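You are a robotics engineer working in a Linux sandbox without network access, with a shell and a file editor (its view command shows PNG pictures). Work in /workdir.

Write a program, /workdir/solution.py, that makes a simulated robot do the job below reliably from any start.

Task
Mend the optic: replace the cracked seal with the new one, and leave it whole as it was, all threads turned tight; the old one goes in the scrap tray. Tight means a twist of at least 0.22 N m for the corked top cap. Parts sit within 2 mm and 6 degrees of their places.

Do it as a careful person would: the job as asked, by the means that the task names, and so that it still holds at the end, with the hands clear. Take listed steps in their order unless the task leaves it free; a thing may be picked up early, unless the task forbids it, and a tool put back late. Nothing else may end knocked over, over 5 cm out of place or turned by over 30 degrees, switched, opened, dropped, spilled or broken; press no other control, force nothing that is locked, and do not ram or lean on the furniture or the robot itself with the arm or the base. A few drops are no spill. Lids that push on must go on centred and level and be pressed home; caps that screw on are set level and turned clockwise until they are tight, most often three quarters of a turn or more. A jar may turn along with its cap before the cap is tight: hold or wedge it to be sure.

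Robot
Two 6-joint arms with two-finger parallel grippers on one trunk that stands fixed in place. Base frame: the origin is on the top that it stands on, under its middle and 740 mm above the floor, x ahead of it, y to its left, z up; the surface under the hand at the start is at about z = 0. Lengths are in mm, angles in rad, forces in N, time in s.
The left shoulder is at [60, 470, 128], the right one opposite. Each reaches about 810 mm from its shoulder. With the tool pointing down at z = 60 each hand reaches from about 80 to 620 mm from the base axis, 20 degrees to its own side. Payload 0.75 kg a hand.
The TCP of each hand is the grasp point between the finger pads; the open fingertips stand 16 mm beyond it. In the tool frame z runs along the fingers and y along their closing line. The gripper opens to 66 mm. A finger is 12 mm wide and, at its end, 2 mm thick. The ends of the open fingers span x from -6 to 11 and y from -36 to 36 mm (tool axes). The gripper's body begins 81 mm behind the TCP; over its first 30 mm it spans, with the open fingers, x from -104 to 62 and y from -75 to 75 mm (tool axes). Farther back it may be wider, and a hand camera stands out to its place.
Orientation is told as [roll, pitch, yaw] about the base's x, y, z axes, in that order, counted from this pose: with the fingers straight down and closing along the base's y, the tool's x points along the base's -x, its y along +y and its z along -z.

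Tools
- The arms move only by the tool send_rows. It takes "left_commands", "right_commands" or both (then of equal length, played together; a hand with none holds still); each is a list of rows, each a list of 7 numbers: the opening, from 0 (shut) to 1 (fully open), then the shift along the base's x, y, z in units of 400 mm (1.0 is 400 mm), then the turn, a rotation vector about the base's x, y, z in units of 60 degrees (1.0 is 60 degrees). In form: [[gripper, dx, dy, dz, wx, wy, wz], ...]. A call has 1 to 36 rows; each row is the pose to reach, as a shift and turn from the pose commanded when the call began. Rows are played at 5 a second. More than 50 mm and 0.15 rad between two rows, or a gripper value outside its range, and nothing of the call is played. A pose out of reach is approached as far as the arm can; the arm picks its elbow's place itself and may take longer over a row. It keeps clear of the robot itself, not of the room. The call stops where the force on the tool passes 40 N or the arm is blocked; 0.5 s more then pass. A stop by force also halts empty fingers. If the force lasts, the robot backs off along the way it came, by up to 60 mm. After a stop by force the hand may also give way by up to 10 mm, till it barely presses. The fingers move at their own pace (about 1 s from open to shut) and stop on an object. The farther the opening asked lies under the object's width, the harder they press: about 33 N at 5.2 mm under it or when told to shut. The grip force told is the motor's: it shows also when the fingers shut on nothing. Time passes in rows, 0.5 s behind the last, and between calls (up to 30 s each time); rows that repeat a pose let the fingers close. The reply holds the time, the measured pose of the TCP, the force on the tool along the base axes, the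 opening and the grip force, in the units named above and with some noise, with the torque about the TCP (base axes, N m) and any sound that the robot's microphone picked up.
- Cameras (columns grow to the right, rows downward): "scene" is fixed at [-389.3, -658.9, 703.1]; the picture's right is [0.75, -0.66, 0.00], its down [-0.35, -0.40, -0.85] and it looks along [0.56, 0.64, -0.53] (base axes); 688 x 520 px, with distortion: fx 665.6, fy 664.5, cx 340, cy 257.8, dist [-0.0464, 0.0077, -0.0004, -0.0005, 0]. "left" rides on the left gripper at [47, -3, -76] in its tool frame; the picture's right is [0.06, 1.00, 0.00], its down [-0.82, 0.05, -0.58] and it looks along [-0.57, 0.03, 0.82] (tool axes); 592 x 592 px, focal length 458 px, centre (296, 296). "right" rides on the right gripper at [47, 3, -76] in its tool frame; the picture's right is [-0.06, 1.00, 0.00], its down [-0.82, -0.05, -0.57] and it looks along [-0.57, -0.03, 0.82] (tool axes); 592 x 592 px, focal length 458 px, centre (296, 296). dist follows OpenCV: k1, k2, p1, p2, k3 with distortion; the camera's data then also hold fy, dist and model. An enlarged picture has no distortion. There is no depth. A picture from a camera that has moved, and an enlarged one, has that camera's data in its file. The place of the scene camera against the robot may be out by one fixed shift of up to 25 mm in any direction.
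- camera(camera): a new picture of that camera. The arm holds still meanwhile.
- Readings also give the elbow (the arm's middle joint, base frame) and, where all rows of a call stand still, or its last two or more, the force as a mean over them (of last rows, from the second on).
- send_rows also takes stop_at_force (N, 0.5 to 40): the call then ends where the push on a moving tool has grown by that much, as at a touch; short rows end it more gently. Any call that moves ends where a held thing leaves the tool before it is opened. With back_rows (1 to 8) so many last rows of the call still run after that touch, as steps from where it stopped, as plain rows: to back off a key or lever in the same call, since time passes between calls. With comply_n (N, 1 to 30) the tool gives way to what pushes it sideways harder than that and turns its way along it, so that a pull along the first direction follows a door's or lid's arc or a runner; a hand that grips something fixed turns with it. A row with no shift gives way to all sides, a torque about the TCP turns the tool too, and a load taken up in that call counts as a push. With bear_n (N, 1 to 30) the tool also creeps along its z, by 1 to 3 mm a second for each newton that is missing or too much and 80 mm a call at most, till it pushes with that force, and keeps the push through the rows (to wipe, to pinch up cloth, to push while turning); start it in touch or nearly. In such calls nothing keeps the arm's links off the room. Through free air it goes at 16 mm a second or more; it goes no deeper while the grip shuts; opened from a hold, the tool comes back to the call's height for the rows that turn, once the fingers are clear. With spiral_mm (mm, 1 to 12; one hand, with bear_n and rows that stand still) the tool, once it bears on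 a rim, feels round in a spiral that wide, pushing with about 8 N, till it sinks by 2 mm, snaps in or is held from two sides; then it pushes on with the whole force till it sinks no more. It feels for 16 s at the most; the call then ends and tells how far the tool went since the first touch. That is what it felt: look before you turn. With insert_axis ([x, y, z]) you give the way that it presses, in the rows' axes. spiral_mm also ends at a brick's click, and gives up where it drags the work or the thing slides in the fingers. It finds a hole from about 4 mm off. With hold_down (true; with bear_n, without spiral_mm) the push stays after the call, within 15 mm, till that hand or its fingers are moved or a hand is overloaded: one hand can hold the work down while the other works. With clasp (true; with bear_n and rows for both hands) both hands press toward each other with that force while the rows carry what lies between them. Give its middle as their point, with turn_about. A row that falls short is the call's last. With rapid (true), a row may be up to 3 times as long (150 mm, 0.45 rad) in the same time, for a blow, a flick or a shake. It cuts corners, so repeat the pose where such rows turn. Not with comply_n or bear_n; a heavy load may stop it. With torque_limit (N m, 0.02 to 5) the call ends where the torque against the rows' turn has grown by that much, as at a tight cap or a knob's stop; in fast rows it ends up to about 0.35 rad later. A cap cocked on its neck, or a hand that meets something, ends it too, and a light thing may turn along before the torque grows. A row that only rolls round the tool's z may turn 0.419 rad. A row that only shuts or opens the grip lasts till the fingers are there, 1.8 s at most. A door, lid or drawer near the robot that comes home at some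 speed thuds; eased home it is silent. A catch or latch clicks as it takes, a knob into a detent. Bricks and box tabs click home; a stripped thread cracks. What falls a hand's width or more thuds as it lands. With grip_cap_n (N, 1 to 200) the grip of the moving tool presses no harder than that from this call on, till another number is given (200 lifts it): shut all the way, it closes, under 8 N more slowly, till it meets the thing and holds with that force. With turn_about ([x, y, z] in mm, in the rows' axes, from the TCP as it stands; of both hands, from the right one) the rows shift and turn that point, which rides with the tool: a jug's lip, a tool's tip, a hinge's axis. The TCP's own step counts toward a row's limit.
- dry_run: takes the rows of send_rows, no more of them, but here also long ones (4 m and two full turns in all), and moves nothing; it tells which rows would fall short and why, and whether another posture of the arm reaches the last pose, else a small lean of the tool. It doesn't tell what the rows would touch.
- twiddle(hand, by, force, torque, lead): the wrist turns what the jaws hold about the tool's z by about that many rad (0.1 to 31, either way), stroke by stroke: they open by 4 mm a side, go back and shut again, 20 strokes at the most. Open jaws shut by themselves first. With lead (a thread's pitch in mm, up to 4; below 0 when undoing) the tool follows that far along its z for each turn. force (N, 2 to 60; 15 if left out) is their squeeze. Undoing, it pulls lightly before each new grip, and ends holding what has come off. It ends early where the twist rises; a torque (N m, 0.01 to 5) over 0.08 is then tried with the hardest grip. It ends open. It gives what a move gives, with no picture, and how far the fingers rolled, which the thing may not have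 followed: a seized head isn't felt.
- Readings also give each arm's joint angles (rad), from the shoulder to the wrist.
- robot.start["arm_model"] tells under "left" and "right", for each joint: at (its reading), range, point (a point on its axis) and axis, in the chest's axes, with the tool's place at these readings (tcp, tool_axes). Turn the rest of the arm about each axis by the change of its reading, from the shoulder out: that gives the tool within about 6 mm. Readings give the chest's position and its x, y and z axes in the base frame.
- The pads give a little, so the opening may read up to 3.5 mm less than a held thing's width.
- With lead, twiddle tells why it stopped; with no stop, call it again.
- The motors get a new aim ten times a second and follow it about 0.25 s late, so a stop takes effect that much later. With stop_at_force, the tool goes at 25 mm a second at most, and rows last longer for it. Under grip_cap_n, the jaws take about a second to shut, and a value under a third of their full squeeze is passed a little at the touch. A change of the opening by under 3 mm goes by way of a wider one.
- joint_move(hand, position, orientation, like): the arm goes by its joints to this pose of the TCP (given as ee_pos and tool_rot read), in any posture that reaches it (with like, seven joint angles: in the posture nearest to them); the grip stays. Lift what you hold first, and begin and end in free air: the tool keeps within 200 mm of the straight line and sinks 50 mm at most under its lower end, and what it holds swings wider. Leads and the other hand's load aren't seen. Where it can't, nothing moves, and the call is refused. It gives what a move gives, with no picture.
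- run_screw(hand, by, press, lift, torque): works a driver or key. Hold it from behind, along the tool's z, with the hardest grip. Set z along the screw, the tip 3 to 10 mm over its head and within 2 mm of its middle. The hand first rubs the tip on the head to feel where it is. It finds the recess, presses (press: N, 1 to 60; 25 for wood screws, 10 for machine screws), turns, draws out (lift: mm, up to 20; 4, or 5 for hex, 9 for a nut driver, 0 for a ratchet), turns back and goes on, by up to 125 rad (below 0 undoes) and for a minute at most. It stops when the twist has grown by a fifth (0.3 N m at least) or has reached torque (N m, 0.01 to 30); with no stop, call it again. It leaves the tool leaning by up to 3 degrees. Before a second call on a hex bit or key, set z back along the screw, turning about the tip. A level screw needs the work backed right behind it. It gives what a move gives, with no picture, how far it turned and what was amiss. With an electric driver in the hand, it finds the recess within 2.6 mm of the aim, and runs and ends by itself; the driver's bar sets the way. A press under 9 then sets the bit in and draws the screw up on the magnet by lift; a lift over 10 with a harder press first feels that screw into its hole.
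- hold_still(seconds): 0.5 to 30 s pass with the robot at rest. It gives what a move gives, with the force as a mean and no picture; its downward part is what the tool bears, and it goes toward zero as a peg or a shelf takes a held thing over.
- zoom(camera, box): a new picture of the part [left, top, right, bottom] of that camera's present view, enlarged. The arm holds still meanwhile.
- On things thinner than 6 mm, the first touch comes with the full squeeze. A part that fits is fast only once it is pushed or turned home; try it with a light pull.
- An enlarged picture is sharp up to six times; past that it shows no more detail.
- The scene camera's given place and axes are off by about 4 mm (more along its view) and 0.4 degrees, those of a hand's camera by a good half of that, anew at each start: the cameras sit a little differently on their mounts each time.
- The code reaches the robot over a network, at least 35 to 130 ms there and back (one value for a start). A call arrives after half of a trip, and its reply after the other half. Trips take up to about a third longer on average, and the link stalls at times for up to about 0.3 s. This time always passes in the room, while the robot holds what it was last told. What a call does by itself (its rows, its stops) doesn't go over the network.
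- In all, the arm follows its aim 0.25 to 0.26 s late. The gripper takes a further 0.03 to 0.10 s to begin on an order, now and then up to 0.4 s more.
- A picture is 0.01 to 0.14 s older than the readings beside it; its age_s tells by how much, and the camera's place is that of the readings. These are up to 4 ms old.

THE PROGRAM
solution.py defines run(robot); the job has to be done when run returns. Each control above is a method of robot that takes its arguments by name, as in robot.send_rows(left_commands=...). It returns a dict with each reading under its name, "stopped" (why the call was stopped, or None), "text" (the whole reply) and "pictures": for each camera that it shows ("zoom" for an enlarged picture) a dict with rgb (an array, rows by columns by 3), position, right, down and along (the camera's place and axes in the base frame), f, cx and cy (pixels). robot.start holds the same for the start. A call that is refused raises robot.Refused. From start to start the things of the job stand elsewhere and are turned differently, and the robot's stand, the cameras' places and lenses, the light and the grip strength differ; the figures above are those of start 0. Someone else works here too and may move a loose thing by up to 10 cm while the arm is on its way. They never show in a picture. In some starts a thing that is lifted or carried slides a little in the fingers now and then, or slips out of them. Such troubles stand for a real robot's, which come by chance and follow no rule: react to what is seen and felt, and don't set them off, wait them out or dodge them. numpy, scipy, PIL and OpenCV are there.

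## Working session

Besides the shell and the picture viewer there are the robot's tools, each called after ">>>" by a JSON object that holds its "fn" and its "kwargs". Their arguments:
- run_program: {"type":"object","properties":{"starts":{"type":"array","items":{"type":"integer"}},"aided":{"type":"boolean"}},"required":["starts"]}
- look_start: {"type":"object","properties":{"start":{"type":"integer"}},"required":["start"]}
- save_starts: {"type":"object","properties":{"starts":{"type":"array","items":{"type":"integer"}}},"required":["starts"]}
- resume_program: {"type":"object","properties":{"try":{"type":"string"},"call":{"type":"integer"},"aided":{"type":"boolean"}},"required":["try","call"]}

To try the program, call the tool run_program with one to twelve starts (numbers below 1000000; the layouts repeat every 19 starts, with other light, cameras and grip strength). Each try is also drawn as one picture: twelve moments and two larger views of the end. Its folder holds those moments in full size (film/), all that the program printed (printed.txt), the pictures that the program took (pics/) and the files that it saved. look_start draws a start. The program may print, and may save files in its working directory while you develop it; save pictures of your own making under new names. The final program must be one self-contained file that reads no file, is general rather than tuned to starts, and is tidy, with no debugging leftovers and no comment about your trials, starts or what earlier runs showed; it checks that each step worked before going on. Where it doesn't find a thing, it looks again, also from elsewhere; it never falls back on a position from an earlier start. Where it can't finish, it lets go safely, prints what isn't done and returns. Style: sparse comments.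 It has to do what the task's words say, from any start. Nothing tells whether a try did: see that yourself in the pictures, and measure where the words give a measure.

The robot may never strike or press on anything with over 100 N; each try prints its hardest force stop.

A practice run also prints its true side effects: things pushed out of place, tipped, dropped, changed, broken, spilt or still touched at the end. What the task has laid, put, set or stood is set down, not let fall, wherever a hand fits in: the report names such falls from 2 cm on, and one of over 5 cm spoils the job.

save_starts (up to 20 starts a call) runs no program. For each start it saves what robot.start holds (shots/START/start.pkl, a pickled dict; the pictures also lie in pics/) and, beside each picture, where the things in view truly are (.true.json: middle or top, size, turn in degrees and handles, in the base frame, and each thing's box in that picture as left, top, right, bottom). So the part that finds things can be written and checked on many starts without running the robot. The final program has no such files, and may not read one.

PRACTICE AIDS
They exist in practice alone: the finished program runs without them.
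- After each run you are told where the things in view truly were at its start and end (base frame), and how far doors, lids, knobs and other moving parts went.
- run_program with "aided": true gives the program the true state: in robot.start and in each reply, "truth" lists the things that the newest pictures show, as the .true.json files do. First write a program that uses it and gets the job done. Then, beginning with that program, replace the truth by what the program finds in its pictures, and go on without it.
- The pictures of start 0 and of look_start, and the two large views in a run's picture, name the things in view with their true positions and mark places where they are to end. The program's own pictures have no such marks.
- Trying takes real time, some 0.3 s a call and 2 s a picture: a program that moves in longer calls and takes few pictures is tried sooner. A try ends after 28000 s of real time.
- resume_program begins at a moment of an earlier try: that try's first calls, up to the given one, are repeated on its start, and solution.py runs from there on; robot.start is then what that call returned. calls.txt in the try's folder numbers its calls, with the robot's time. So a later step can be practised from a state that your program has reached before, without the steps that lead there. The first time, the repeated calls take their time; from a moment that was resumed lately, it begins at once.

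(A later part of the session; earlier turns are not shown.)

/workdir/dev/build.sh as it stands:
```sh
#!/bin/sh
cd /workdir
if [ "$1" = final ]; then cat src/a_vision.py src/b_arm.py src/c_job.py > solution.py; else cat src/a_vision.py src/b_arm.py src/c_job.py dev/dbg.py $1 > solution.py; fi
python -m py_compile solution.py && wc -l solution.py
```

```bash
cd /workdir && sed -n 830,1264p solution.py
```

```text
        yaws = arm.bearing(p) + twists
        room = self.room(arm, [upright(p, yaw) @ inv(hold) for yaw in yaws], skip)
        merit = np.minimum(room, 40) + 3 * np.minimum(room - 12, 0) - 4 * abs(twists - arm.polar(arm.pose)[3])
        return list(zip(yaws, room, merit))

    def best_yaw(self, arm, p, hold, skip):
        return max(self.rate_yaws(arm, p, hold, skip), key=lambda rating: rating[2])[:2]

    def free_spot(self, arm, users, avoid=()):
        """A place on the bare table near the hand, within reach of the users; the middle is kept for hand-overs."""
        spots, width = TABLE[::3, ::3].reshape(-1, 3), self.open_table[::3, ::3].ravel()
        cost = norm(spots[:, :2] - arm.pose[:2, 3], axis=1) / 2 + 3 * np.maximum(0, 55 - width)
        cost += 2 * np.clip(130 - abs(spots[:, 1]), 0, 80) * (len(users) == 1)
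        for centre, distance in [((0, 0), 200)] + [(other.base, 250) for other in self.arms]:
            cost += 2 * np.maximum(0, distance - norm(spots[:, :2] - centre, axis=1))
        for x, y, r, top in self.obstacles(())[:-len(self.walls) or None]:
            cost += 5 * np.maximum(0, r + (100 if top > 90 else 55) - np.hypot(spots[:, 0] - x, spots[:, 1] - y))
        for p in avoid:
            cost += 1e3 * (norm(spots - p, axis=1) < 70)
        choices = [k for k in np.argsort(cost)
                   if width[k] > 28 and all(user.reaches(spots[k] + [0, 0, 130]) for user in users)][:40]
        if not choices:
            raise Stuck('there is no free place on the table')
        rooms = [min(self.best_yaw(user, spots[k], arm.in_hand, ())[1] for user in users) for k in choices]
        return spots[choices[np.argmin(cost[choices] - 8 * np.minimum(rooms, 30))]]


# The work

class Job(Scene):
    def plan_way(self, arm, goal):
        """Poses on to the goal, no higher than the things on the way demand, and round the mast if need be."""
        for other in self.arms:
            if other is not arm and not other.parked:
                self.park(other)
        # a pitched hand comes and goes along its fingers
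        start, end = (backed(T, 110 * (abs(T[2, 0]) > .2)) for T in (arm.pose, goal))
        a, b = arm.polar(start), arm.polar(end)
        hub = arm.polar(pose(DOWN, [170, *(start + end)[1:3, 3] / 2]))[:3]
        plans, margin = [], 14 if arm.gauged else 28
        for corners in ([a, b], [a, np.r_[hub, a[3:]], np.r_[hub, b[3:]], b]):
            way = np.vstack([np.linspace(c, d, 2 + int(max(abs(d - c) * [c[1] / 18, .055, .055, 9])))
                             for c, d in zip(corners, corners[1:])])
            side, up = self.gaps(arm, [arm.of_polar(*w) for w in way])
            need = way[:, 2] + np.where(side < margin, margin - up, 0).max((1, 2), initial=0)
            z = np.max([need, np.r_[need[0], need[:-1]], np.r_[need[1:], need[-1]]], 0)
            way[:, 2] = np.minimum(np.maximum.accumulate(z), np.maximum.accumulate(z[::-1])[::-1]).clip(None, 335)
            plans.append((way[:, 2].max() + 2 * len(way) + 20 * np.sum(need > 335), way))
        way = min(plans, key=lambda plan: plan[0])[1]
        return [start, *(arm.of_polar(*w) for w in way), end, goal]

    def travel(self, arm, goal):
        way = self.plan_way(arm, goal)
        if way[1][2, 3] > arm.pose[2, 3] + 8:
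            arm.move(*way[:2])
        if not arm.move(*way[2:]):
            raise Stuck('the way of the %s arm is blocked' % arm.name)

    def park(self, arm, turn=0., x=170, y=330):
        goal = upright([x, y * arm.side, 330], (turn - 1.65) * arm.side) @ pose(DOWN)
        if arm.pose[2, 3] > 290:
            arm.move(raised(arm.pose, 335 - arm.pose[2, 3]), goal)
        else:
            self.travel(arm, goal)
        arm.parked = y > 300

    def lookouts(self):
        """Pictures of the table from both sides, and then from other places."""
        for x, y, turns in ((170, 330, (0, -.5, .5)), (210, 200, (-.9, -.2, .5)), (90, 270, (.9, .2, -.5))):
            views = []
            for arm in self.arms:
                for other in self.arms:
                    if not other.parked:
                        self.park(other)
                for turn in turns:
                    self.park(arm, turn, x, y)
                    views.append(self.look(arm))
            yield views

    def survey(self):
        views, located = [], False
        for arm in self.arms:
            arm.calibrate_mount()
        for batch in self.lookouts():
            views += batch
            located = located or self.find_optic(batch)
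            if located:
                self.map_table(views)
                if all([thing.pose is not None or self.find(views, thing) for thing in (self.tray, self.new)]):
                    return
        raise Stuck('the optic, the tray or the new seal is not to be found')

    def search(self, thing):
        if not any(self.find(views, thing) for views in self.lookouts()):
            raise Stuck('the %s is not to be found' % thing.name)

    def approach(self, arm, hand):
        """Go to a pose over the optic, from higher up unless the hand is sure of where the optic is."""
        for height in (55, 90, 30):
            if not arm.gauged:
                self.travel(arm, raised(hand, height))
                self.look(arm)
            if arm.gauged:
                self.travel(arm, hand)
                view = self.look(arm)
                if arm.gauged:
                    return view
        raise Stuck('the optic is not to be made out')

    def sight(self, arm, part, view=None):
        """Measure a part from above it."""
        view = view or self.look(arm)
        if part not in self.stack:
            return self.find([view], part)
        seat = raised(self.optic, part.seat)
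        seen, score = refit(view, inv(view.pose) @ seat, part.edges, [2, 2, 3, .04, .04, .001],
                            (0, 0, part.height / 2), MISFITS)
        part.pose = view.pose @ seen if score > .5 else seat
        part.off = (part.pose - seat)[:3, 3]
        return score > .5

    def hover(self, T):
        """Where the tool waits over a place."""
        if apart(T, self.optic) > 25:
            return np.r_[T[:2, 3], 85]
        return np.r_[T[:2, 3], 190 if self.cap in self.stack else 165]

    def plan_grasp(self, part, goal, tried):
        """The arm, yaw and pitch with which to take a part; the hand is pitched only in a tight corner."""
        p, mounted = part.pose[:3, 3], part in self.stack
        rise = self.hover(part.pose)[2] - p[2] - part.hold[2, 3]
        options = []
        for arm in self.arms:
            handicap = 30 * (not arm.reaches(goal)) + max(norm(place[:2] - arm.base) for place in (p, goal)) / 4
            for pitch, cost in PITCHES[:1 if mounted else None]:
                for yaw, room, merit in self.rate_yaws(arm, p, part.held(pitch), ['optic' if mounted else part]):
                    hand = upright(p, yaw) @ inv(part.held(pitch))
                    merit -= handicap + cost + 10 * sum(np.all(abs(diff(hand, T)) < [8] * 3 + [.2] * 3) for T in tried)
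                    if room > -15 and arm.reaches(plumb(backed(hand, rise))):
                        options.append((merit, arm, yaw, pitch, room, hand))
        for leeway in (5, 1):
            for _, arm, yaw, pitch, room, hand in sorted(options, key=lambda option: -option[0]):
                near = [pose(p=d) @ backed(hand, back) for back in (25, -3) for d in circle(leeway, 0, 5)]
                roomy = room > 30 and norm(p[:2] - arm.base) > 230
                if roomy or arm.can_play(self.plan_way(arm, backed(hand, rise)), near):
                    tried.append(hand)
                    return arm, yaw, pitch
        raise Stuck('the %s is out of reach' % part.name)

    def take(self, arm, part, yaw, pitch):
        """Grasp a part and lift it clear; False if that has to be tried anew."""
        mounted, was, hold = part in self.stack, part.pose, part.held(pitch)
        stroke = mounted and part is self.cap and self.stroke(arm)
        yaw, high = stroke[0] if stroke else yaw, self.hover(was)[2]

        def grasp(z=None):
            hand = upright(part.pose[:3, 3], yaw) @ inv(hold)
            return hand if z is None else backed(hand, z - hand[2, 3])

        def retreat():
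            arm.open()
            arm.move(backed(arm.pose, high - arm.pose[2, 3]))
            return False

        if mounted:
            self.sight(arm, part, self.approach(arm, grasp(high)))
        else:
            self.travel(arm, grasp(high))
            if not self.sight(arm, part):
                self.search(part)
                return False
        if apart(was, part.pose) > 25:
            return False
        arm.goto(grasp(high - 10), 3)
        if not (arm.goto(backed(grasp(), 15), 3, 0, 12) if pitch else arm.goto(grasp(), 3, 12, 12)):
            return retreat()
        was = part.pose
        seen = self.sight(arm, part)
        if not (arm.gauged if mounted else seen) or apart(was, part.pose) > 8:
            return retreat()
        if stroke:
            self.unscrew(arm, *stroke)
        else:
            for allowance in (0, .6, 1.2):
                arm.goto(grasp(), .8, 0 if pitch else 10)
                arm.creep(grasp()[2, 3] + allowance, 4)
                if arm.pose[2, 3] > grasp()[2, 3] - 1.4:
                    break
            arm.close(part.squeeze)
        if abs(arm.width - 2 * part.radius + 2) > 5:
            return retreat()
        seen, low = inv(arm.pose) @ part.pose, arm.pose[2, 3]
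        if mounted and not arm.creep(low + part.lead + 3, 12) and arm.pose[2, 3] < low + 3:
            part.hold[2, 3] += .7  # the fingertips may have caught what is below
            arm.creep(low, 4)
            return retreat()
        arm.part, arm.in_hand = part, pose(hold[:3, :3], seen[:3, 3] * [1, 0, 1])
        if mounted:
            self.stack.remove(part)
        lift = (STEM_TOP + 14 if mounted else 25) - (arm.pose @ arm.in_hand)[2, 3]
        arm.move(raised(arm.pose, lift) if mounted else backed(arm.pose, lift), step=10)
        self.look(arm)
        return True

    def lay(self, arm, p, skip=()):
        """Set the held part down at p; False if something lies there."""
        part = arm.part
        yaw = self.best_yaw(arm, p, arm.in_hand, skip)[0]
        self.travel(arm, raised(upright(p, yaw) @ inv(arm.in_hand), 45 if skip else 25))
        self.look(arm)
        hand = upright(p, yaw) @ inv(arm.in_hand)
        arm.goto(hand, 3, 12, 8)
        arm.creep(hand[2, 3] - 15, 4)
        rest = arm.pose @ arm.in_hand
        if rest[2, 3] > p[2] + 8:
            arm.move(raised(arm.pose, 30))
            return False
        part.pose = upright(rest[:3, 3], yaw)
        arm.open(.85)
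        arm.move(raised(arm.pose, self.hover(rest)[2] - arm.pose[2, 3]), step=15)
        arm.open()
        return True

    def lay_aside(self, arm, users=None):
        tried = []
        while len(tried) < 4:
            tried.append(self.free_spot(arm, users or [arm], tried))
            part = arm.part
            if self.lay(arm, tried[-1]):
                self.sight(arm, part)
                return True
        raise Stuck('the %s can not be set down' % arm.part.name)

    def inspect_tray(self, arm):
        for height in (150, 175, 130):
            was = self.tray.pose
            yaw = self.best_yaw(arm, was[:3, 3], self.old.hold, [self.tray, self.old])[0]
            self.travel(arm, upright(was[:3, 3], yaw) @ pose(DOWN, (-45, 0, height)))
            view = self.look(arm)
            if not self.find([view], self.tray):
                self.search(self.tray)
            elif apart(was, self.tray.pose) < 30:
                break
        return view

    def scrap(self, arm):
        self.inspect_tray(arm)
        if arm.reaches(self.hover(self.tray.pose)) and self.lay(arm, np.r_[self.tray.pose[:2, 3], 4], [self.tray]):
            if not self.find([self.inspect_tray(arm)], self.old):
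                self.search(self.old)
            return self.in_tray(self.old.pose)
        self.lay_aside(arm)
        return False

    def seat(self, arm, yaw, height):
        """Lower the held part over the stem till it rests at this height; False if it won't."""
        part = arm.part
        aside = self.new.off[:2] / 2 * (part is self.tube)

        def hand(z, shift=0):
            return upright([*self.optic[:2, 3] + aside + shift, z], yaw) @ inv(arm.in_hand)

        self.approach(arm, hand(STEM_TOP + 14))
        arm.goto(hand(STEM_TOP + 12), 1.5)
        meet = part.seat + part.lead
        arm.goto(hand(meet), 2, 6, 8)
        for shift in ([0, 0], [0, 0], [1.5, 0], [-.8, 1.3], [-.8, -1.3]):
            self.look(arm)
            if not arm.grip_seen or lean(pose(DOWN) @ arm.in_hand) > (.07 if part is self.cap else .15):
                break
            arm.goto(hand(meet, shift), .5, 6)
            arm.creep(hand(height - 8)[2, 3], 5)
            if arm.pose[2, 3] < hand(height + 2.5)[2, 3]:
                self.look(arm)
                rest = arm.pose @ arm.in_hand
                if rest[2, 3] < height + 2 and lean(rest) < .07:
                    return True
            arm.creep(hand(meet + 6)[2, 3], 12)
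        arm.move(raised(arm.pose, STEM_TOP + 14 - (arm.pose @ arm.in_hand)[2, 3]), step=10)
        return False

    def is_seated(self, arm, part, tolerance):
        for rise in (30, 25):
            arm.move(raised(arm.pose, rise), step=10)
            seen = self.sight(arm, part)
            if seen and max(norm(part.off[:2]), part.off[2], -part.off[2] / 3, 30 * lean(part.pose)) < tolerance:
                return True
        return False

    def fit_on(self, arm):
        part = arm.part
        yaw = self.best_yaw(arm, raised(self.optic, part.seat)[:3, 3], arm.in_hand, ['optic'])[0]
        if not self.seat(arm, yaw, part.seat):
            self.lay_aside(arm)
            return False
        arm.open()
        self.stack.append(part)
        return self.is_seated(arm, part, 1.5)

    def stroke(self, arm):
        """The two yaws between which the hand has room to turn the cap."""
        p = raised(self.optic, self.cap.seat)[:3, 3]
        yaws = arm.bearing(p) + np.linspace(-2.8, 2.8, 57)
        hands = [upright(p, yaw) @ inv(self.cap.hold) for yaw in yaws]
        room = self.room(arm, hands, ['optic'])
        for span in (36, 30, 26, 22, 18, 14, 10, 6):
            least = np.array([room[k:k + span + 1].min() for k in range(57 - span)])
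            first = np.argmax(np.minimum(least, 40) - .05 * abs(np.arange(57 - span) - 28 + span / 2))
            if least[first] > 30 or least[first] > 5 and arm.can_play(hands[first:first + span + 1:2]):
                break
        return yaws[first], yaws[first + span]

    def grip_cap(self, arm, yaw, height):
        hand = upright([*self.optic[:2, 3], height], yaw) @ inv(self.cap.hold)
        if abs(arm.pose[2, 3] - hand[2, 3]) > 2:
            arm.goto(hand, .8, 7)
            arm.creep(hand[2, 3], 4)
        arm.goto(raised(hand, arm.pose[2, 3] - hand[2, 3]), .8)
        arm.close(self.cap.squeeze)

    def unscrew(self, arm, first, last):
        """Undo the cap stroke by stroke, till it follows a light pull."""
        height = self.cap.pose[2, 3]
        self.whole = False
        for _ in range(int(7 * 2 * np.pi / (last - first))):
            self.grip_cap(arm, first, height)
            rise = PITCH * (last - first) / (2 * np.pi)
            arm.roll(first - last, -rise)
            height = min(height + rise, self.cap.seat + PITCH * TURNS)
            self.cap.pose = raised(self.optic, height)
            z = arm.pose[2, 3]
            if arm.creep(z + 6, 5):
                self.cap.pose = raised(self.cap.pose, arm.pose[2, 3] - z)
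                return
            arm.open()
            arm.roll(last - first)
        raise Stuck('the cap does not come off')

    def screw_on(self, arm):
        first, last = self.stroke(arm)
        if not self.seat(arm, last, self.cap.seat + PITCH * TURNS):
            self.lay_aside(arm)
            return False
        arm.part = None
        self.stack.append(self.cap)
        turns, drag = 0, .1
        while True:
            start = arm.q[5]
            free = arm.roll(last - first, PITCH * (last - first) / (2 * np.pi), torque_limit=.3)
            tight = (not free or arm.twist > drag + .15) and self.tighten(arm, drag + TIGHT)
            drag = drag if turns or not free else arm.twist
            turned = abs(arm.q[5] - start)
            turns += turned / (2 * np.pi)
            arm.open()
            if tight or turns > 2 * TURNS:
                return self.is_seated(arm, self.cap, 3) and tight and turns > TURNS - .7
            arm.roll(-turned)
            self.grip_cap(arm, last, self.cap.seat + PITCH * max(0, TURNS - turns))

    def tighten(self, arm, twist):
        """Turn on in small steps till the cap bears this twist."""
        arm.close(33)
        for _ in range(8):
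            if arm.twist > twist or abs(arm.q[5]) > 2.97:
                break
            arm.roll(np.clip((twist + .08 - arm.twist) / 2, .04, .12))
        return arm.twist > twist

    def recover(self, arm):
        """Find a part that has slipped out of the hand."""
        part, lost = arm.part, arm.pose
        arm.open()
        part.pose = upright([*lost[:2, 3], 0])
        if apart(lost, self.optic) < 12:
            self.stack.append(part)
            arm.move(raised(lost, self.hover(lost)[2] - lost[2, 3]), step=10)
            if self.sight(arm, part):
                return
            self.stack.remove(part)
        self.search(part)

    def bring(self, part, deliver, target=None):
        """Take a part and deliver it, by way of the table if it needs the other hand or a straight grip."""
        tried = []
        while len(tried) < 10:
            if part in self.stack:
                part.pose = raised(self.optic, part.seat)
            goal = self.hover(part.pose if target is None else target())
            arm, yaw, pitch = self.plan_grasp(part, goal, tried)
            try:
                if not self.take(arm, part, yaw, pitch):
                    continue
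                if target and not arm.reaches(goal):
                    self.lay_aside(arm, self.arms)
                elif pitch:
                    self.lay_aside(arm)
                elif deliver(arm):
                    return
            except Slipped:
                self.recover(arm)
        raise Stuck('the %s does not go where it should' % part.name)

    def steps(self):
        def optic():
            return self.optic

        return [('find the things', self.survey),
                ('take the cap off', lambda: self.bring(self.cap, self.lay_aside)),
                ('take the tube off', lambda: self.bring(self.tube, self.lay_aside)),
                ('scrap the cracked seal', lambda: self.bring(self.old, self.scrap, lambda: self.tray.pose)),
                ('fit the new seal', lambda: self.bring(self.new, self.fit_on, optic)),
                ('fit the tube', lambda: self.bring(self.tube, self.fit_on, optic)),
                ('screw the cap tight', lambda: self.bring(self.cap, self.screw_on, optic))]

    def withdraw(self):
        """Set down what is still held and take the hands away."""
        for arm in sorted(self.arms, key=lambda arm: arm.parked):
            for action in (lambda: arm.part and self.lay_aside(arm), arm.open, lambda: arm.parked or self.park(arm)):
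                try:
                    action()
                except (Stuck, Slipped, arm.robot.Refused):
                    pass


def run(robot):
    job = Job(robot)
    steps = job.steps()
    try:
        while steps:
            steps[0][1]()
            steps.pop(0)
        print('The optic is mended.')
    except (Stuck, Slipped, robot.Refused) as trouble:
        print('Stopped: %s. Not done: %s.' % (trouble, ', '.join(name for name, _ in steps)))
    job.withdraw()
```

>>> {"fn": "run_program", "kwargs": {"starts": [3002,3003,3005,3007,3009,3011,3013,3015,3016,3018,3019,3020], "aided": false}}

```text
start 3002: the program ran to its end; ended at 436 s after 237 calls; force stops 1, the hardest at 62 N; side effects: none; picture: runs/047_start3002/film.png
truly, at the start (base frame, mm): seal middle [32.0, -137.0, 6.0], turned -40.0 degrees; sight tube middle [140.0, -40.0, 99.0], turned -90.0 degrees; corked top cap middle [140.0, -40.0, 140.0], turned -90.0 degrees; cracked seal middle [140.0, -40.0, 76.0], turned -90.0 degrees; scrap tray top [120.0, 210.0, 4.0], turned -86.0 degrees; leaflet middle [349.0, -240.0, 133.0], turned -85.0 degrees; scrap tray middle [120.0, 210.0, 14.0], turned -86.0 degrees
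truly, at the end (base frame, mm): seal middle [38.0, -44.0, 6.0], turned -44.0 degrees; sight tube middle [69.0, -204.0, 21.0], turned -74.0 degrees; corked top cap middle [144.0, -170.0, 20.0], turned 29.0 degrees; cracked seal middle [125.0, 214.0, 10.0], turned -174.0 degrees; scrap tray top [120.0, 210.0, 4.0], turned -86.0 degrees; leaflet middle [349.0, -240.0, 133.0], turned -85.0 degrees; scrap tray middle [120.0, 210.0, 14.0], turned -86.0 degrees
Stopped: the way of the right arm is blocked. Not done: fit the new seal, fit the tube, screw the cap tight.

start 3003: the program ran to its end; ended at 703 s after 398 calls; force stops 0; side effects: none; picture: runs/047_start3003/film.png
truly, at the start (base frame, mm): seal middle [170.0, -120.0, 6.0], turned -169.0 degrees; sight tube middle [140.0, 60.0, 99.0], turned -90.0 degrees; corked top cap middle [140.0, 60.0, 140.0], turned -90.0 degrees; cracked seal middle [140.0, 60.0, 76.0], turned -90.0 degrees; scrap tray top [120.0, 310.0, 4.0], turned -86.0 degrees; scrap tray middle [120.0, 310.0, 14.0], turned -86.0 degrees; leaflet middle [450.0, 59.0, 133.0], turned -93.0 degrees
truly, at the end (base frame, mm): seal middle [140.0, 60.0, 75.0], turned 153.0 degrees; sight tube middle [141.0, 60.0, 99.0], turned -74.0 degrees; corked top cap middle [140.0, 60.0, 140.0], turned 95.0 degrees; cracked seal middle [118.0, 310.0, 10.0], turned -42.0 degrees; scrap tray top [120.0, 310.0, 4.0], turned -86.0 degrees; scrap tray middle [120.0, 310.0, 14.0], turned -86.0 degrees
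The optic is mended.

start 3005: the program ran to its end; ended at 573 s after 315 calls; force stops 0; side effects: none; picture: runs/047_start3005/film.png
truly, at the start (base frame, mm): seal middle [168.0, 172.0, 6.0], turned -38.0 degrees; sight tube middle [160.0, 40.0, 99.0], turned 90.0 degrees; corked top cap middle [160.0, 40.0, 140.0], turned 90.0 degrees; cracked seal middle [160.0, 40.0, 76.0], turned 90.0 degrees; scrap tray middle [180.0, -210.0, 14.0], turned 94.0 degrees
truly, at the end (base frame, mm): seal middle [160.0, 40.0, 75.0], turned -45.0 degrees; sight tube middle [160.0, 40.0, 99.0], turned 83.0 degrees; corked top cap middle [160.0, 40.0, 140.0], turned 34.0 degrees; cracked seal middle [179.0, -208.0, 10.0], turned -3.0 degrees; scrap tray top [180.0, -210.0, 4.0], turned 94.0 degrees; scrap tray middle [180.0, -210.0, 14.0], turned 94.0 degrees
The optic is mended.

start 3007: the program ran to its end; ended at 583 s after 336 calls; force stops 0; side effects: none; picture: runs/047_start3007/film.png
truly, at the start (base frame, mm): seal middle [116.0, -73.0, 6.0], turned 159.0 degrees; sight tube middle [140.0, 60.0, 99.0], turned -90.0 degrees; corked top cap middle [140.0, 60.0, 140.0], turned -90.0 degrees; cracked seal middle [140.0, 60.0, 76.0], turned -90.0 degrees; scrap tray top [120.0, 310.0, 4.0], turned -86.0 degrees; scrap tray middle [120.0, 310.0, 14.0], turned -86.0 degrees
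truly, at the end (base frame, mm): seal middle [140.0, 60.0, 75.0], turned 164.0 degrees; sight tube middle [140.0, 60.0, 99.0], turned 31.0 degrees; corked top cap middle [140.0, 60.0, 140.0], turned -99.0 degrees; cracked seal middle [115.0, 308.0, 10.0], turned -178.0 degrees; scrap tray top [120.0, 310.0, 4.0], turned -86.0 degrees; scrap tray middle [120.0, 310.0, 14.0], turned -86.0 degrees; leaflet middle [380.0, 79.0, 133.0], turned -96.0 degrees
The optic is mended.

start 3009: the program ran to its end; ended at 840 s after 507 calls; force stops 0; side effects: none; picture: runs/047_start3009/film.png
truly, at the start (base frame, mm): seal middle [138.0, 65.0, 6.0], turned 39.0 degrees; sight tube middle [10.0, 90.0, 99.0], turned 90.0 degrees; corked top cap middle [10.0, 90.0, 140.0], turned 90.0 degrees; cracked seal middle [10.0, 90.0, 76.0], turned 90.0 degrees; scrap tray top [30.0, -160.0, 4.0], turned 94.0 degrees
truly, at the end (base frame, mm): seal middle [10.0, 90.0, 75.0], turned 22.0 degrees; sight tube middle [10.0, 89.0, 99.0], turned 34.0 degrees; corked top cap middle [10.0, 90.0, 140.0], turned 67.0 degrees; cracked seal middle [34.0, -161.0, 10.0], turned -118.0 degrees; scrap tray top [30.0, -159.0, 4.0], turned 94.0 degrees; scrap tray middle [30.0, -159.0, 14.0], turned 94.0 degrees
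The optic is mended.

start 3011: the program ran to its end; ended at 629 s after 377 calls; force stops 0; side effects: none; picture: runs/047_start3011/film.png
truly, at the start (base frame, mm): seal middle [253.0, 69.0, 6.0], turned -168.0 degrees; sight tube middle [160.0, 40.0, 99.0], turned 90.0 degrees; corked top cap middle [160.0, 40.0, 140.0], turned 90.0 degrees; cracked seal middle [160.0, 40.0, 76.0], turned 90.0 degrees; scrap tray top [180.0, -210.0, 4.0], turned 94.0 degrees; scrap tray middle [180.0, -210.0, 14.0], turned 94.0 degrees
truly, at the end (base frame, mm): seal middle [160.0, 40.0, 75.0], turned 178.0 degrees; sight tube middle [160.0, 39.0, 99.0], turned 10.0 degrees; corked top cap middle [160.0, 40.0, 140.0], turned -74.0 degrees; cracked seal middle [179.0, -210.0, 10.0], turned 6.0 degrees; scrap tray top [180.0, -210.0, 4.0], turned 94.0 degrees; scrap tray middle [180.0, -210.0, 14.0], turned 94.0 degrees
The optic is mended.

start 3013: the program ran to its end; ended at 655 s after 387 calls; force stops 0; side effects: none; picture: runs/047_start3013/film.png
truly, at the start (base frame, mm): seal middle [270.0, -188.0, 6.0], turned 136.0 degrees; sight tube middle [140.0, -90.0, 99.0], turned -90.0 degrees; corked top cap middle [140.0, -90.0, 140.0], turned -90.0 degrees; cracked seal middle [140.0, -90.0, 76.0], turned -90.0 degrees; scrap tray top [120.0, 160.0, 4.0], turned -86.0 degrees; leaflet middle [420.0, -221.0, 133.0], turned -91.0 degrees
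truly, at the end (base frame, mm): seal middle [140.0, -91.0, 75.0], turned 149.0 degrees; sight tube middle [140.0, -91.0, 99.0], turned -115.0 degrees; corked top cap middle [140.0, -90.0, 140.0], turned 33.0 degrees; cracked seal middle [125.0, 161.0, 10.0], turned -175.0 degrees; scrap tray top [120.0, 160.0, 4.0], turned -86.0 degrees; leaflet middle [420.0, -221.0, 133.0], turned -91.0 degrees; scrap tray middle [120.0, 160.0, 14.0], turned -86.0 degrees
The optic is mended.

start 3015: the program ran to its end; ended at 658 s after 382 calls; force stops 0; side effects: none; picture: runs/047_start3015/film.png
truly, at the start (base frame, mm): seal middle [49.0, -205.0, 6.0], turned 100.0 degrees; sight tube middle [140.0, -90.0, 99.0], turned -90.0 degrees; corked top cap middle [140.0, -90.0, 140.0], turned -90.0 degrees; cracked seal middle [140.0, -90.0, 76.0], turned -90.0 degrees; scrap tray top [120.0, 160.0, 4.0], turned -86.0 degrees; leaflet middle [362.0, -221.0, 133.0], turned -87.0 degrees
truly, at the end (base frame, mm): seal middle [140.0, -90.0, 75.0], turned 83.0 degrees; sight tube middle [140.0, -90.0, 99.0], turned -50.0 degrees; corked top cap middle [140.0, -90.0, 140.0], turned -41.0 degrees; cracked seal middle [116.0, 160.0, 10.0], turned -32.0 degrees; scrap tray top [120.0, 160.0, 4.0], turned -86.0 degrees; leaflet middle [362.0, -221.0, 133.0], turned -87.0 degrees; scrap tray middle [120.0, 160.0, 14.0], turned -86.0 degrees
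The optic is mended.

start 3016: the program ran to its end; ended at 601 s after 357 calls; force stops 0; side effects: none; picture: runs/047_start3016/film.png
truly, at the start (base frame, mm): seal middle [226.0, -159.0, 6.0], turned 178.0 degrees; sight tube middle [140.0, -40.0, 99.0], turned -90.0 degrees; corked top cap middle [140.0, -40.0, 140.0], turned -90.0 degrees; cracked seal middle [140.0, -40.0, 76.0], turned -90.0 degrees; scrap tray top [120.0, 210.0, 4.0], turned -86.0 degrees; leaflet middle [422.0, -173.0, 133.0], turned -77.0 degrees; scrap tray middle [120.0, 210.0, 14.0], turned -86.0 degrees
truly, at the end (base frame, mm): seal middle [140.0, -40.0, 75.0], turned -149.0 degrees; sight tube middle [140.0, -40.0, 99.0], turned -95.0 degrees; corked top cap middle [140.0, -40.0, 140.0], turned 26.0 degrees; cracked seal middle [124.0, 210.0, 10.0], turned -166.0 degrees; scrap tray top [120.0, 210.0, 4.0], turned -86.0 degrees; scrap tray middle [120.0, 210.0, 14.0], turned -86.0 degrees; leaflet middle [422.0, -173.0, 133.0], turned -77.0 degrees
The optic is mended.

start 3018: the program ran to its end; ended at 752 s after 428 calls; force stops 0; side effects: none; picture: runs/047_start3018/film.png
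truly, at the start (base frame, mm): seal middle [98.0, -219.0, 6.0], turned 141.0 degrees; sight tube middle [90.0, -90.0, 99.0], turned -90.0 degrees; corked top cap middle [90.0, -90.0, 140.0], turned -90.0 degrees; cracked seal middle [90.0, -90.0, 76.0], turned -90.0 degrees; scrap tray top [70.0, 160.0, 4.0], turned -86.0 degrees; leaflet middle [379.0, -187.0, 133.0], turned -103.0 degrees
truly, at the end (base frame, mm): seal middle [90.0, -90.0, 75.0], turned 118.0 degrees; sight tube middle [90.0, -90.0, 99.0], turned -89.0 degrees; corked top cap middle [90.0, -90.0, 140.0], turned -51.0 degrees; cracked seal middle [71.0, 161.0, 10.0], turned -87.0 degrees; scrap tray top [70.0, 160.0, 4.0], turned -86.0 degrees; leaflet middle [379.0, -187.0, 133.0], turned -103.0 degrees; scrap tray middle [70.0, 160.0, 14.0], turned -86.0 degrees
The optic is mended.

start 3019: the program ran to its end; ended at 605 s after 332 calls; force stops 0; side effects: none; picture: runs/047_start3019/film.png
truly, at the start (base frame, mm): seal middle [92.0, -171.0, 6.0], turned 61.0 degrees; sight tube middle [140.0, -40.0, 99.0], turned -90.0 degrees; corked top cap middle [140.0, -40.0, 140.0], turned -90.0 degrees; cracked seal middle [140.0, -40.0, 76.0], turned -90.0 degrees; scrap tray top [120.0, 210.0, 4.0], turned -86.0 degrees; leaflet middle [355.0, -206.0, 133.0], turned -80.0 degrees; scrap tray middle [120.0, 210.0, 14.0], turned -86.0 degrees
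truly, at the end (base frame, mm): seal middle [140.0, -40.0, 75.0], turned 80.0 degrees; sight tube middle [140.0, -41.0, 99.0], turned -75.0 degrees; corked top cap middle [140.0, -40.0, 140.0], turned 51.0 degrees; cracked seal middle [122.0, 211.0, 10.0], turned -166.0 degrees; scrap tray top [120.0, 210.0, 4.0], turned -86.0 degrees; leaflet middle [355.0, -206.0, 133.0], turned -80.0 degrees; scrap tray middle [120.0, 210.0, 14.0], turned -86.0 degrees
The optic is mended.

start 3020: the program ran to its end; ended at 584 s after 349 calls; force stops 0; side effects: none; picture: runs/047_start3020/film.png
truly, at the start (base frame, mm): seal middle [116.0, 129.0, 6.0], turned -74.0 degrees; sight tube middle [140.0, 10.0, 99.0], turned -90.0 degrees; corked top cap middle [140.0, 10.0, 140.0], turned -90.0 degrees; cracked seal middle [140.0, 10.0, 76.0], turned -90.0 degrees; scrap tray top [120.0, 260.0, 4.0], turned -86.0 degrees; scrap tray middle [120.0, 260.0, 14.0], turned -86.0 degrees; leaflet middle [392.0, 24.0, 133.0], turned -78.0 degrees
truly, at the end (base frame, mm): seal middle [140.0, 10.0, 75.0], turned -74.0 degrees; sight tube middle [140.0, 9.0, 99.0], turned -92.0 degrees; corked top cap middle [140.0, 10.0, 140.0], turned 49.0 degrees; cracked seal middle [116.0, 258.0, 10.0], turned -117.0 degrees; scrap tray top [120.0, 260.0, 4.0], turned -86.0 degrees; scrap tray middle [120.0, 260.0, 14.0], turned -86.0 degrees
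The optic is mended.
```

View /workdir/runs/047_start3002/film.png

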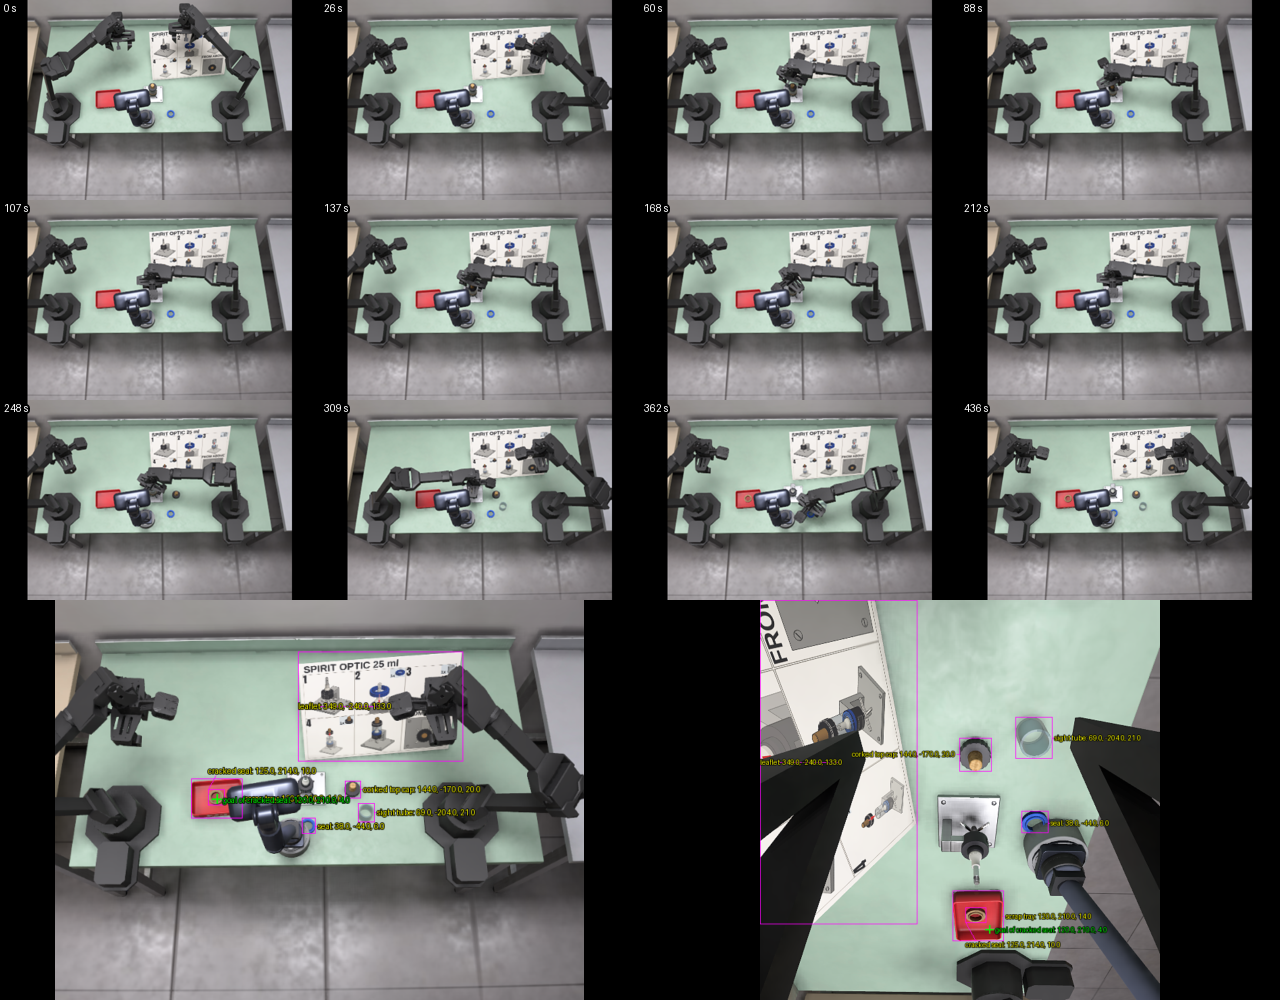

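```bash
cd /workdir && ls runs/047_start3002 runs/047_start3002/pics | head -80; tail -40 runs/047_start3002/calls.txt | cut -c1-260; cat dev/dbg.py | head -120
```

```text
runs/047_start3002:
calls.txt
film
film.png
pics
printed.txt
solution.py

runs/047_start3002/pics:
000_left.json
000_left.png
000_right.json
000_right.png
000_scene.json
000_scene.png
006_left.json
006_left.png
008_left.json
008_left.png
011_left.json
011_left.png
013_right.json
013_right.png
015_right.json
015_right.png
018_right.json
018_right.png
024_right.json
024_right.png
026_right.json
026_right.png
030_right.json
030_right.png
127_right.json
127_right.png
129_right.json
129_right.png
140_right.json
140_right.png
144_right.json
144_right.png
150_right.json
150_right.png
163_right.json
163_right.png
166_right.json
166_right.png
176_right.json
176_right.png
182_left.json
182_left.png
184_left.json
184_left.png
188_left.json
188_left.png
209_left.json
209_left.png
212_left.json
212_left.png
214_left.json
214_left.png
228_left.json
228_left.png
236_right.json
236_right.png
239_right.json
239_right.png
244_right.json
244_right.png
251_left.json
251_left.png
253_left.json
253_left.png
256_left.json
256_left.png
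258_right.json
258_right.png
260_right.json
260_right.png
262_right.json
198 357.1 s dry_run
199 362.2 s send_rows
200 363.8 s send_rows
201 363.9 s camera
202 365.5 s send_rows
203 367.7 s send_rows
204 367.8 s camera
205 369.0 s send_rows
206 370.9 s send_rows
207 376.4 s send_rows
208 379.6 s send_rows
209 379.7 s camera
210 381.6 s send_rows
211 386.8 s send_rows
212 391.6 s send_rows
213 395.6 s send_rows
214 397.2 s send_rows
215 397.3 s camera
216 399.9 s send_rows
217 400.0 s camera
218 403.5 s send_rows
219 403.7 s camera
220 405.4 s send_rows
221 405.4 s camera
222 408.0 s send_rows
223 408.1 s camera
224 411.5 s send_rows
225 411.6 s camera
226 413.4 s dry_run
227 413.9 s dry_run
228 414.3 s dry_run
229 414.7 s dry_run
230 415.1 s dry_run
231 420.1 s send_rows
232 423.7 s send_rows
233 425.1 s send_rows
234 428.4 s send_rows
235 432.6 s send_rows
236 433.9 s send_rows
237 436.3 s send_rows


# ---- dev only ----
import pickle, functools, traceback, time as _time
np.set_printoptions(precision=1, suppress=True, linewidth=200)
_S = dict(job=None, t=0., truth={}, depth=0, log=[], n=0, calls=0)
_F = open('log.txt', 'w')
_N = {'cap': 'corked top cap', 'tube': 'sight tube', 'cracked seal': 'cracked seal', 'new seal': 'seal', 'scrap tray': 'scrap tray'}
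def _p(*a): print('%6.1f c%-4d' % (_S['t'], _S['calls']), ' ' * _S['depth'], *a, file=_F, flush=True)
def _tr(name):
    t = _S['truth'].get(_N[name]); return '' if t is None else 'TRUE%s t%d' % (np.array(t['centre']), t['tilt'])
def _mid(T, th): return '%s t%.1f' % (carry(T, [0, 0, {'cap': 20, 'tube': 21, 'scrap tray': 14}.get(th.name, 5.5)]), np.degrees(lean(T)))
class _Robot:
    def __init__(s, r): s.r = r; s.start = r.start; s.Refused = r.Refused
    def __getattr__(s, k):
        def call(**kw):
            out = getattr(s.r, k)(**kw); _S['calls'] += 1; _S['t'] = out.get('time', _S['t']); _S['reply'] = out
            if 'truth' in out: _S['truth'] = {t['name']: t for t in out['truth'] if 'centre' in t}
            if out['stopped']: _p('STOPPED', out['stopped'])
            extra = [x for x in out if not x.startswith(('left_', 'right_', 'chest', 'every row', 'left joints', 'right joints', 'taken', 'stopped in')) and x not in ('stopped', 'text', 'time', 'pictures', 'truth')]
            if extra: _p('EXTRA', k, [(x, str(out[x])[:150]) for x in extra])
            return out
        return call
def _wrap(cls, name, show=None, enter=True):
    f = getattr(cls, name)
    @functools.wraps(f)
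    def g(s, *a, **k):
        if enter: _p(name, *[getattr(x, 'name', x if isinstance(x, (float, int, np.ndarray)) and np.size(x) < 4 else '') for x in a]); _S['depth'] += 1
        try: r = f(s, *a, **k)
        finally: _S['depth'] -= enter
        if show: _p('=' + name, r if isinstance(r, (bool, np.bool_)) else '', show(s, r, *a))
        return r
    setattr(cls, name, g)
_fit = fit
def fit(*a, **k):
    r = _fit(*a, **k); _S.setdefault('sc', []).append(round(float(r[1]), 2)); return r
def _sc():
    s = _S.get('sc', []); _S['sc'] = []; return s[-6:]
_refit = refit
def refit(*a, **k):
    keep = list(_S.get('sc', [])); r = _refit(*a, **k); _S['sc'] = keep + [round(float(r[1]), 2)]; return r
_pic = Arm.picture
def _picture(s):
    v = _pic(s); j = _S['job']; pic = dict(_S['reply']['pictures'][s.name]); pic['rgb'] = cv2.imencode('.png', pic['rgb'])[1]
    _S['log'].append(dict(arm=s.name, pic=pic, q=s.q, width=s.width, belief=j.belief.copy(), mount=s.mount, part=s.part and s.part.name, in_hand=s.in_hand,
                          stack=[p.name for p in j.stack], whole=j.whole, truth=_S['truth'], poses={p.name: p.pose for p in j.parts + [j.tray]}, call=_S['calls']))
    return v
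Arm.picture = _picture
for n in ('take', 'lay', 'lay_aside', 'scrap', 'seat', 'fit_on', 'unscrew', 'screw_on', 'tighten', 'recover', 'search', 'survey', 'is_seated', 'approach', 'inspect_tray'):
    _wrap(Job, n, lambda s, r, *a: '')
_wrap(Job, 'bring'); _wrap(Job, 'withdraw')
_wrap(Job, 'travel', lambda s, r, a, g: '%s %s yaw %d miss %s' % (a.name, g[:3, 3], np.degrees(heading(g)), diff(a.pose, g)[:3]), False)
_wrap(Job, 'plan_grasp', lambda s, r, *a: '%s yaw %d pitch %.2f' % (r[0].name, np.degrees(r[1]), r[2]), False)
_wrap(Arm, 'can_play', lambda s, r, *a: _S['reply']['text'][:150], False)
_wrap(Job, 'stroke', lambda s, r, a: np.degrees(r), False)
_wrap(Scene, 'look', lambda s, r, a: 'L%d %s hand%s optic%s ' % (len(_S['log']) - 1, _sc(), a.pose[:3, 3], s.belief[12:14]) + ('held%s t%.1f -> %s %s' % (a.in_hand[:3, 3], np.degrees(lean(pose(DOWN) @ a.in_hand)), _mid(a.pose @ a.in_hand, a.part), _tr(a.part.name)) if a.part else ''), False)
_wrap(Scene, 'find', lambda s, r, v, t: '%s %s %s %s' % (t.name, _sc(), _mid(t.pose, t) if t.pose is not None else '', _tr(t.name)), False)
_wrap(Job, 'sight', lambda s, r, a, t, *v: '%s %s off%s %s %s' % (t.name, _sc()[-1:], t.off, _mid(t.pose, t), _tr(t.name)) if t in s.stack else '', False)
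_wrap(Scene, 'find_optic', lambda s, r, v: '%s %s dq %s' % (_sc(), s.belief[12:], np.degrees(s.belief[:12])), False)
def _land(s, g):
    q = s.q + s.offset; h = s.pose[2, 3] - g[2, 3]; d = diff(s.fk(q - s.swing(q, h)), g) * [1, 1, 1, 57, 57, 57]; d[2] = h; return d
_wrap(Arm, 'goto', lambda s, r, g, *a: _land(s, g), False)
_wrap(Arm, 'creep', lambda s, r, z, *a: 'to %.1f at %s %s' % (z, s.pose[:3, 3], _mid(s.pose @ s.in_hand, s.part) + ' ' + _tr(s.part.name) if s.part else ''), False)
_wrap(Arm, 'roll', lambda s, r, x, *a: '%d J6 %d Mz %.2f w %.1f at %s %s' % (np.degrees(x), np.degrees(s.q[5]), s.twist, s.width, s.pose[:3, 3], _tr('cap')), False)
_wrap(Arm, 'close', lambda s, r, f: 'w %.1f' % s.width, False)
_learn = Scene.learn
def _learn2(s, *a):
    r = _learn(s, *a)
    if not r: _p('learn REJECTED')
    return r
Scene.learn = _learn2
_init = Job.__init__
def _init2(s, robot): _init(s, robot); _S['job'] = s
Job.__init__ = _init2
_run = run
def run(robot):
    try: _run(_Robot(robot))
    except Exception as e: traceback.print_exc(file=_F); print('CRASH', repr(e))
    finally:
        _p('dq', np.degrees(_S['job'].belief[:12]))
        pickle.dump(({k: v for k, v in robot.start.items()}, _S['log']), open('log.pkl', 'wb'))
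```

```bash
cd /workdir && cp solution.py /tmp/solution_final_047.py && dev/build.sh && cat dev/lg.sh; ls runs/047_start3002/film; ls runs/047_start3002/pics | tail -12
```

```text
1345 solution.py
#!/bin/sh
# lg.sh RUN FROM_TIME TO_TIME
grep -v EXTRA /workdir/runs/$1/log.txt | awk -v a=${2:-0} -v b=${3:-99999} '$1>=a && $1<=b' | sed 's/  */ /g' | cut -c1-${4:-200}
00_0s.png
01_26s.png
02_60s.png
03_88s.png
04_107s.png
05_137s.png
06_168s.png
07_212s.png
08_248s.png
09_309s.png
10_362s.png
11_436s.png
251_left.json
251_left.png
253_left.json
253_left.png
256_left.json
256_left.png
258_right.json
258_right.png
260_right.json
260_right.png
262_right.json
262_right.png
```

>>> {"fn": "run_program", "kwargs": {"starts": [3002], "aided": true}}

```text
start 3002: the program ran to its end; ended at 634 s after 355 calls; force stops 0; side effects: none; picture: runs/048_start3002/film.png
truly, at the start (base frame, mm): seal middle [32.0, -137.0, 6.0], turned -40.0 degrees; sight tube middle [140.0, -40.0, 99.0], turned -90.0 degrees; corked top cap middle [140.0, -40.0, 140.0], turned -90.0 degrees; cracked seal middle [140.0, -40.0, 76.0], turned -90.0 degrees; scrap tray top [120.0, 210.0, 4.0], turned -86.0 degrees; leaflet middle [349.0, -240.0, 133.0], turned -85.0 degrees; scrap tray middle [120.0, 210.0, 14.0], turned -86.0 degrees
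truly, at the end (base frame, mm): seal middle [140.0, -40.0, 75.0], turned -54.0 degrees; sight tube middle [140.0, -41.0, 99.0], turned -73.0 degrees; corked top cap middle [140.0, -40.0, 140.0], turned 49.0 degrees; cracked seal middle [124.0, 212.0, 10.0], turned -167.0 degrees; scrap tray top [120.0, 210.0, 4.0], turned -86.0 degrees; leaflet middle [349.0, -240.0, 133.0], turned -85.0 degrees; scrap tray middle [120.0, 210.0, 14.0], turned -86.0 degrees
The optic is mended.
```

```bash
cd /workdir && grep -n "bring new" runs/048_start3002/log.txt; dev/lg.sh 048_start3002 345 450 170 | head -60; ls dev; cat runs/047_start3002/pics/262_right.json | head -c 600
```

```text
148: 348.6 c191   bring new seal  
 348.6 c190 =travel left [167.9 221.9 151.3] yaw -172 miss [ 1.5 -1. 0.2]
 348.6 c191 =look L23 [] hand[169.4 220.9 151.5] optic[143. -36.6] 
 348.6 c191 =find True scrap tray [0.83] [121.2 214.7 14.1] t0.0 TRUE[120. 210. 14.] t0
 348.6 c191 =inspect_tray 
 348.6 c191 =find True cracked seal [0.64, 0.63] [122.6 216.6 5.3] t0.0 TRUE[124. 212. 10.] t0
 348.6 c191 =scrap True 
 348.6 c191 bring new seal 
 357.9 c194 =travel left [170. 330. 330.] yaw -94 miss [ 0.3 -0.2 -3. ]
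 357.9 c195 =can_play True every row is in reach
 357.9 c195 =plan_grasp right yaw 142 pitch 0.00
 357.9 c195 take right new seal 2.4875878542358105 0
 364.8 c197 =travel right [ 30.7 -131. 85. ] yaw 142 miss [-0.3 -0.3 -1.2]
 364.8 c198 =look L24 [] hand[ 30.4 -131.4 83.8] optic[143. -36.6] 
 364.8 c198 =find True new seal [0.99] [ 35.9 -134.9 5.8] t0.0 TRUE[ 32. -137. 6.] t0
 364.8 c198 =sight True 
 369.6 c202 =creep True to 75.0 at [ 30.7 -132.7 75. ] 
 371.1 c203 =goto True [0.4 0.4 1. 0.1 0. 0.1]
 373.2 c204 =goto True [-0.2 1.1 10.7 -0.2 0.1 0.3]
 373.2 c205 =look L25 [] hand[ 32.2 -128.2 28.3] optic[143. -36.6] 
 373.2 c205 =find True new seal [1.0] [ 35.6 -134.7 6. ] t0.0 TRUE[ 32. -137. 6.] t0
 373.2 c205 =sight True 
 374.9 c206 =goto True [ 0.3 0.1 10.9 -0.5 0. -0.1]
 380.6 c211 =creep True to 17.8 at [ 33.1 -132.1 17.4] 
 382.7 c212 =close w 40.0
 384.5 c214 =look L26 [0.91] hand[ 35.3 -130.1 44.3] optic[143. -36.6] held[ 3. -0.1 16.5] t0.9 -> [ 37.7 -131.8 33.4] t0.7 TRUE[ 35. -134. 32.] t1
 384.5 c214 =take True 
 384.5 c214 fit_on right
 384.5 c214 seat right 2.221091477747376 70
 384.5 c214 approach right 
 390.1 c216 =travel right [141.3 -34.4 161.5] yaw 127 miss [ 0.1 -3.4 -5.3]
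 390.1 c217 =look L27 [0.87, 0.77] hand[141.5 -37.5 156.4] optic[143.1 -36.6] held[ 3.1 -0.1 16.5] t1.0 -> [143.2 -39.8 145.4] t0.8 TRUE[140. -43. 145.] t1
 390.1 c217 =approach 
 392.5 c219 =creep True to 159.5 at [141.5 -37. 159.8] [143.2 -39.3 148.8] t0.4 TRUE[141. -42. 148.] t1
 393.9 c220 =goto True [ 0.2 0.5 1.2 0.3 0.3 -0.5]
 396.8 c221 =goto True [ 1.2 0.8 4.9 0. -0.2 0.1]
 396.8 c222 learn REJECTED
 396.8 c222 =look L28 [0.96, 0.62, 0.63] hand[142.6 -33.4 100.4] optic[143.1 -36.6] held[ 3.1 -0.1 16.5] t1.3 -> [144.4 -35.5 89.4] t0.9 TRUE[142. -39. 88.] t1
 398.7 c223 =goto True [ 0.1 0.1 5.2 -0.2 -0.2 0.1]
 404.6 c228 =creep False to 78.5 at [141.4 -34.8 87.9] [143.1 -37.3 76.9] t1.3 TRUE[140. -40. 76.] t1
 404.6 c229 =look L29 [0.91, 0.48, 0.48] hand[141.4 -34.8 87.9] optic[143.1 -36.6] held[ 3.1 -0.2 16.4] t1.4 -> [143.1 -37.3 76.9] t1.4 TRUE[140. -40. 76.] t1
 404.6 c229 =seat True 
 407.3 c230 is_seated right new seal 1.5
 409.1 c232 =look L30 [0.82] hand[141.1 -35.1 122.1] optic[143.2 -36.6] 
 409.1 c232 =sight True new seal [0.78] off[-0.2 -0.7 0.4] [142.9 -37.2 75.9] t1.4 TRUE[140. -40. 76.] t0
 409.1 c232 =is_seated True 
 409.1 c232 =fit_on True 
 409.1 c232 bring tube 
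 409.1 c232 =plan_grasp right yaw 203 pitch 0.00
 409.1 c232 take right tube 3.559615456116511 0
 416.7 c234 =travel right [ 84.7 -216.2 85. ] yaw -156 miss [-0.8 -0.8 -2.5]
 416.7 c235 =look L31 [] hand[ 83.8 -217. 82.5] optic[143.2 -36.6] 
 416.7 c235 =find True tube [0.87] [ 86.6 -213.2 21. ] t0.0 TRUE[ 82. -217. 21.] t0
 416.7 c235 =sight True 
 418.4 c236 =goto True [ 1.1 0.5 1.8 -0.1 0.1 -0.1]
 420.5 c237 =goto True [ 0.1 0.8 12.4 -0.1 0.2 -0.2]
 420.5 c238 =look L32 [] hand[ 83.5 -209.7 40.4] optic[143.2 -36.6] 
 420.5 c238 =find True tube [0.99] [ 86.2 -213.2 21.2] t0.0 TRUE[ 82. -217. 21.] t0
 420.5 c238 =sight True 
 423.9 c240 =goto True [ 0.1 -0.7 12.4 -0.4 0.2 -0.1]
 430.8 c246 =creep True to 28.2 at [ 82. -214.9 28.2] 
D.pkl
D_new.pkl
a1.py
a2.py
a3.py
a4.py
a5.py
a6.py
b1.py
b2.py
ba.py
build.sh
dbg.py
drop.py
e1.py
e10.py
e11.py
e12.py
e13.py
e2.py
e3.py
e4.py
e5.py
e6.py
e7.py
e8.py
e9.py
f1.py
f2.py
k1.py
kin.py
lg.sh
lib0.py
lib1.py
ll.py
m.png
m1.png
m1.py
m2.png
mont.py
ov.py
ov2.py
plot.py
poses.pkl
res.sh
sm.py
sub.py
t1.py
t10.py
t11.py
t12.py
t13.py
t14.py
t15.py
t16.py
t17.py
t18.py
t19.py
t2.py
t20.py
t21.py
t3.py
t4.py
t5.py
t6.py
t7.py
t8.py
t9.py
vis0.py
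vis1.py
x1.py
x_dry.py
{"position": [148.8, -374.0, 404.1], "right": [-0.8683, 0.4956, -0.0179], "down": [0.4076, 0.7339, 0.5435], "along": [0.2825, 0.4645, -0.8392], "f": 458.4, "cx": 296.0, "cy": 296.0, "age_s": 0.044}
```

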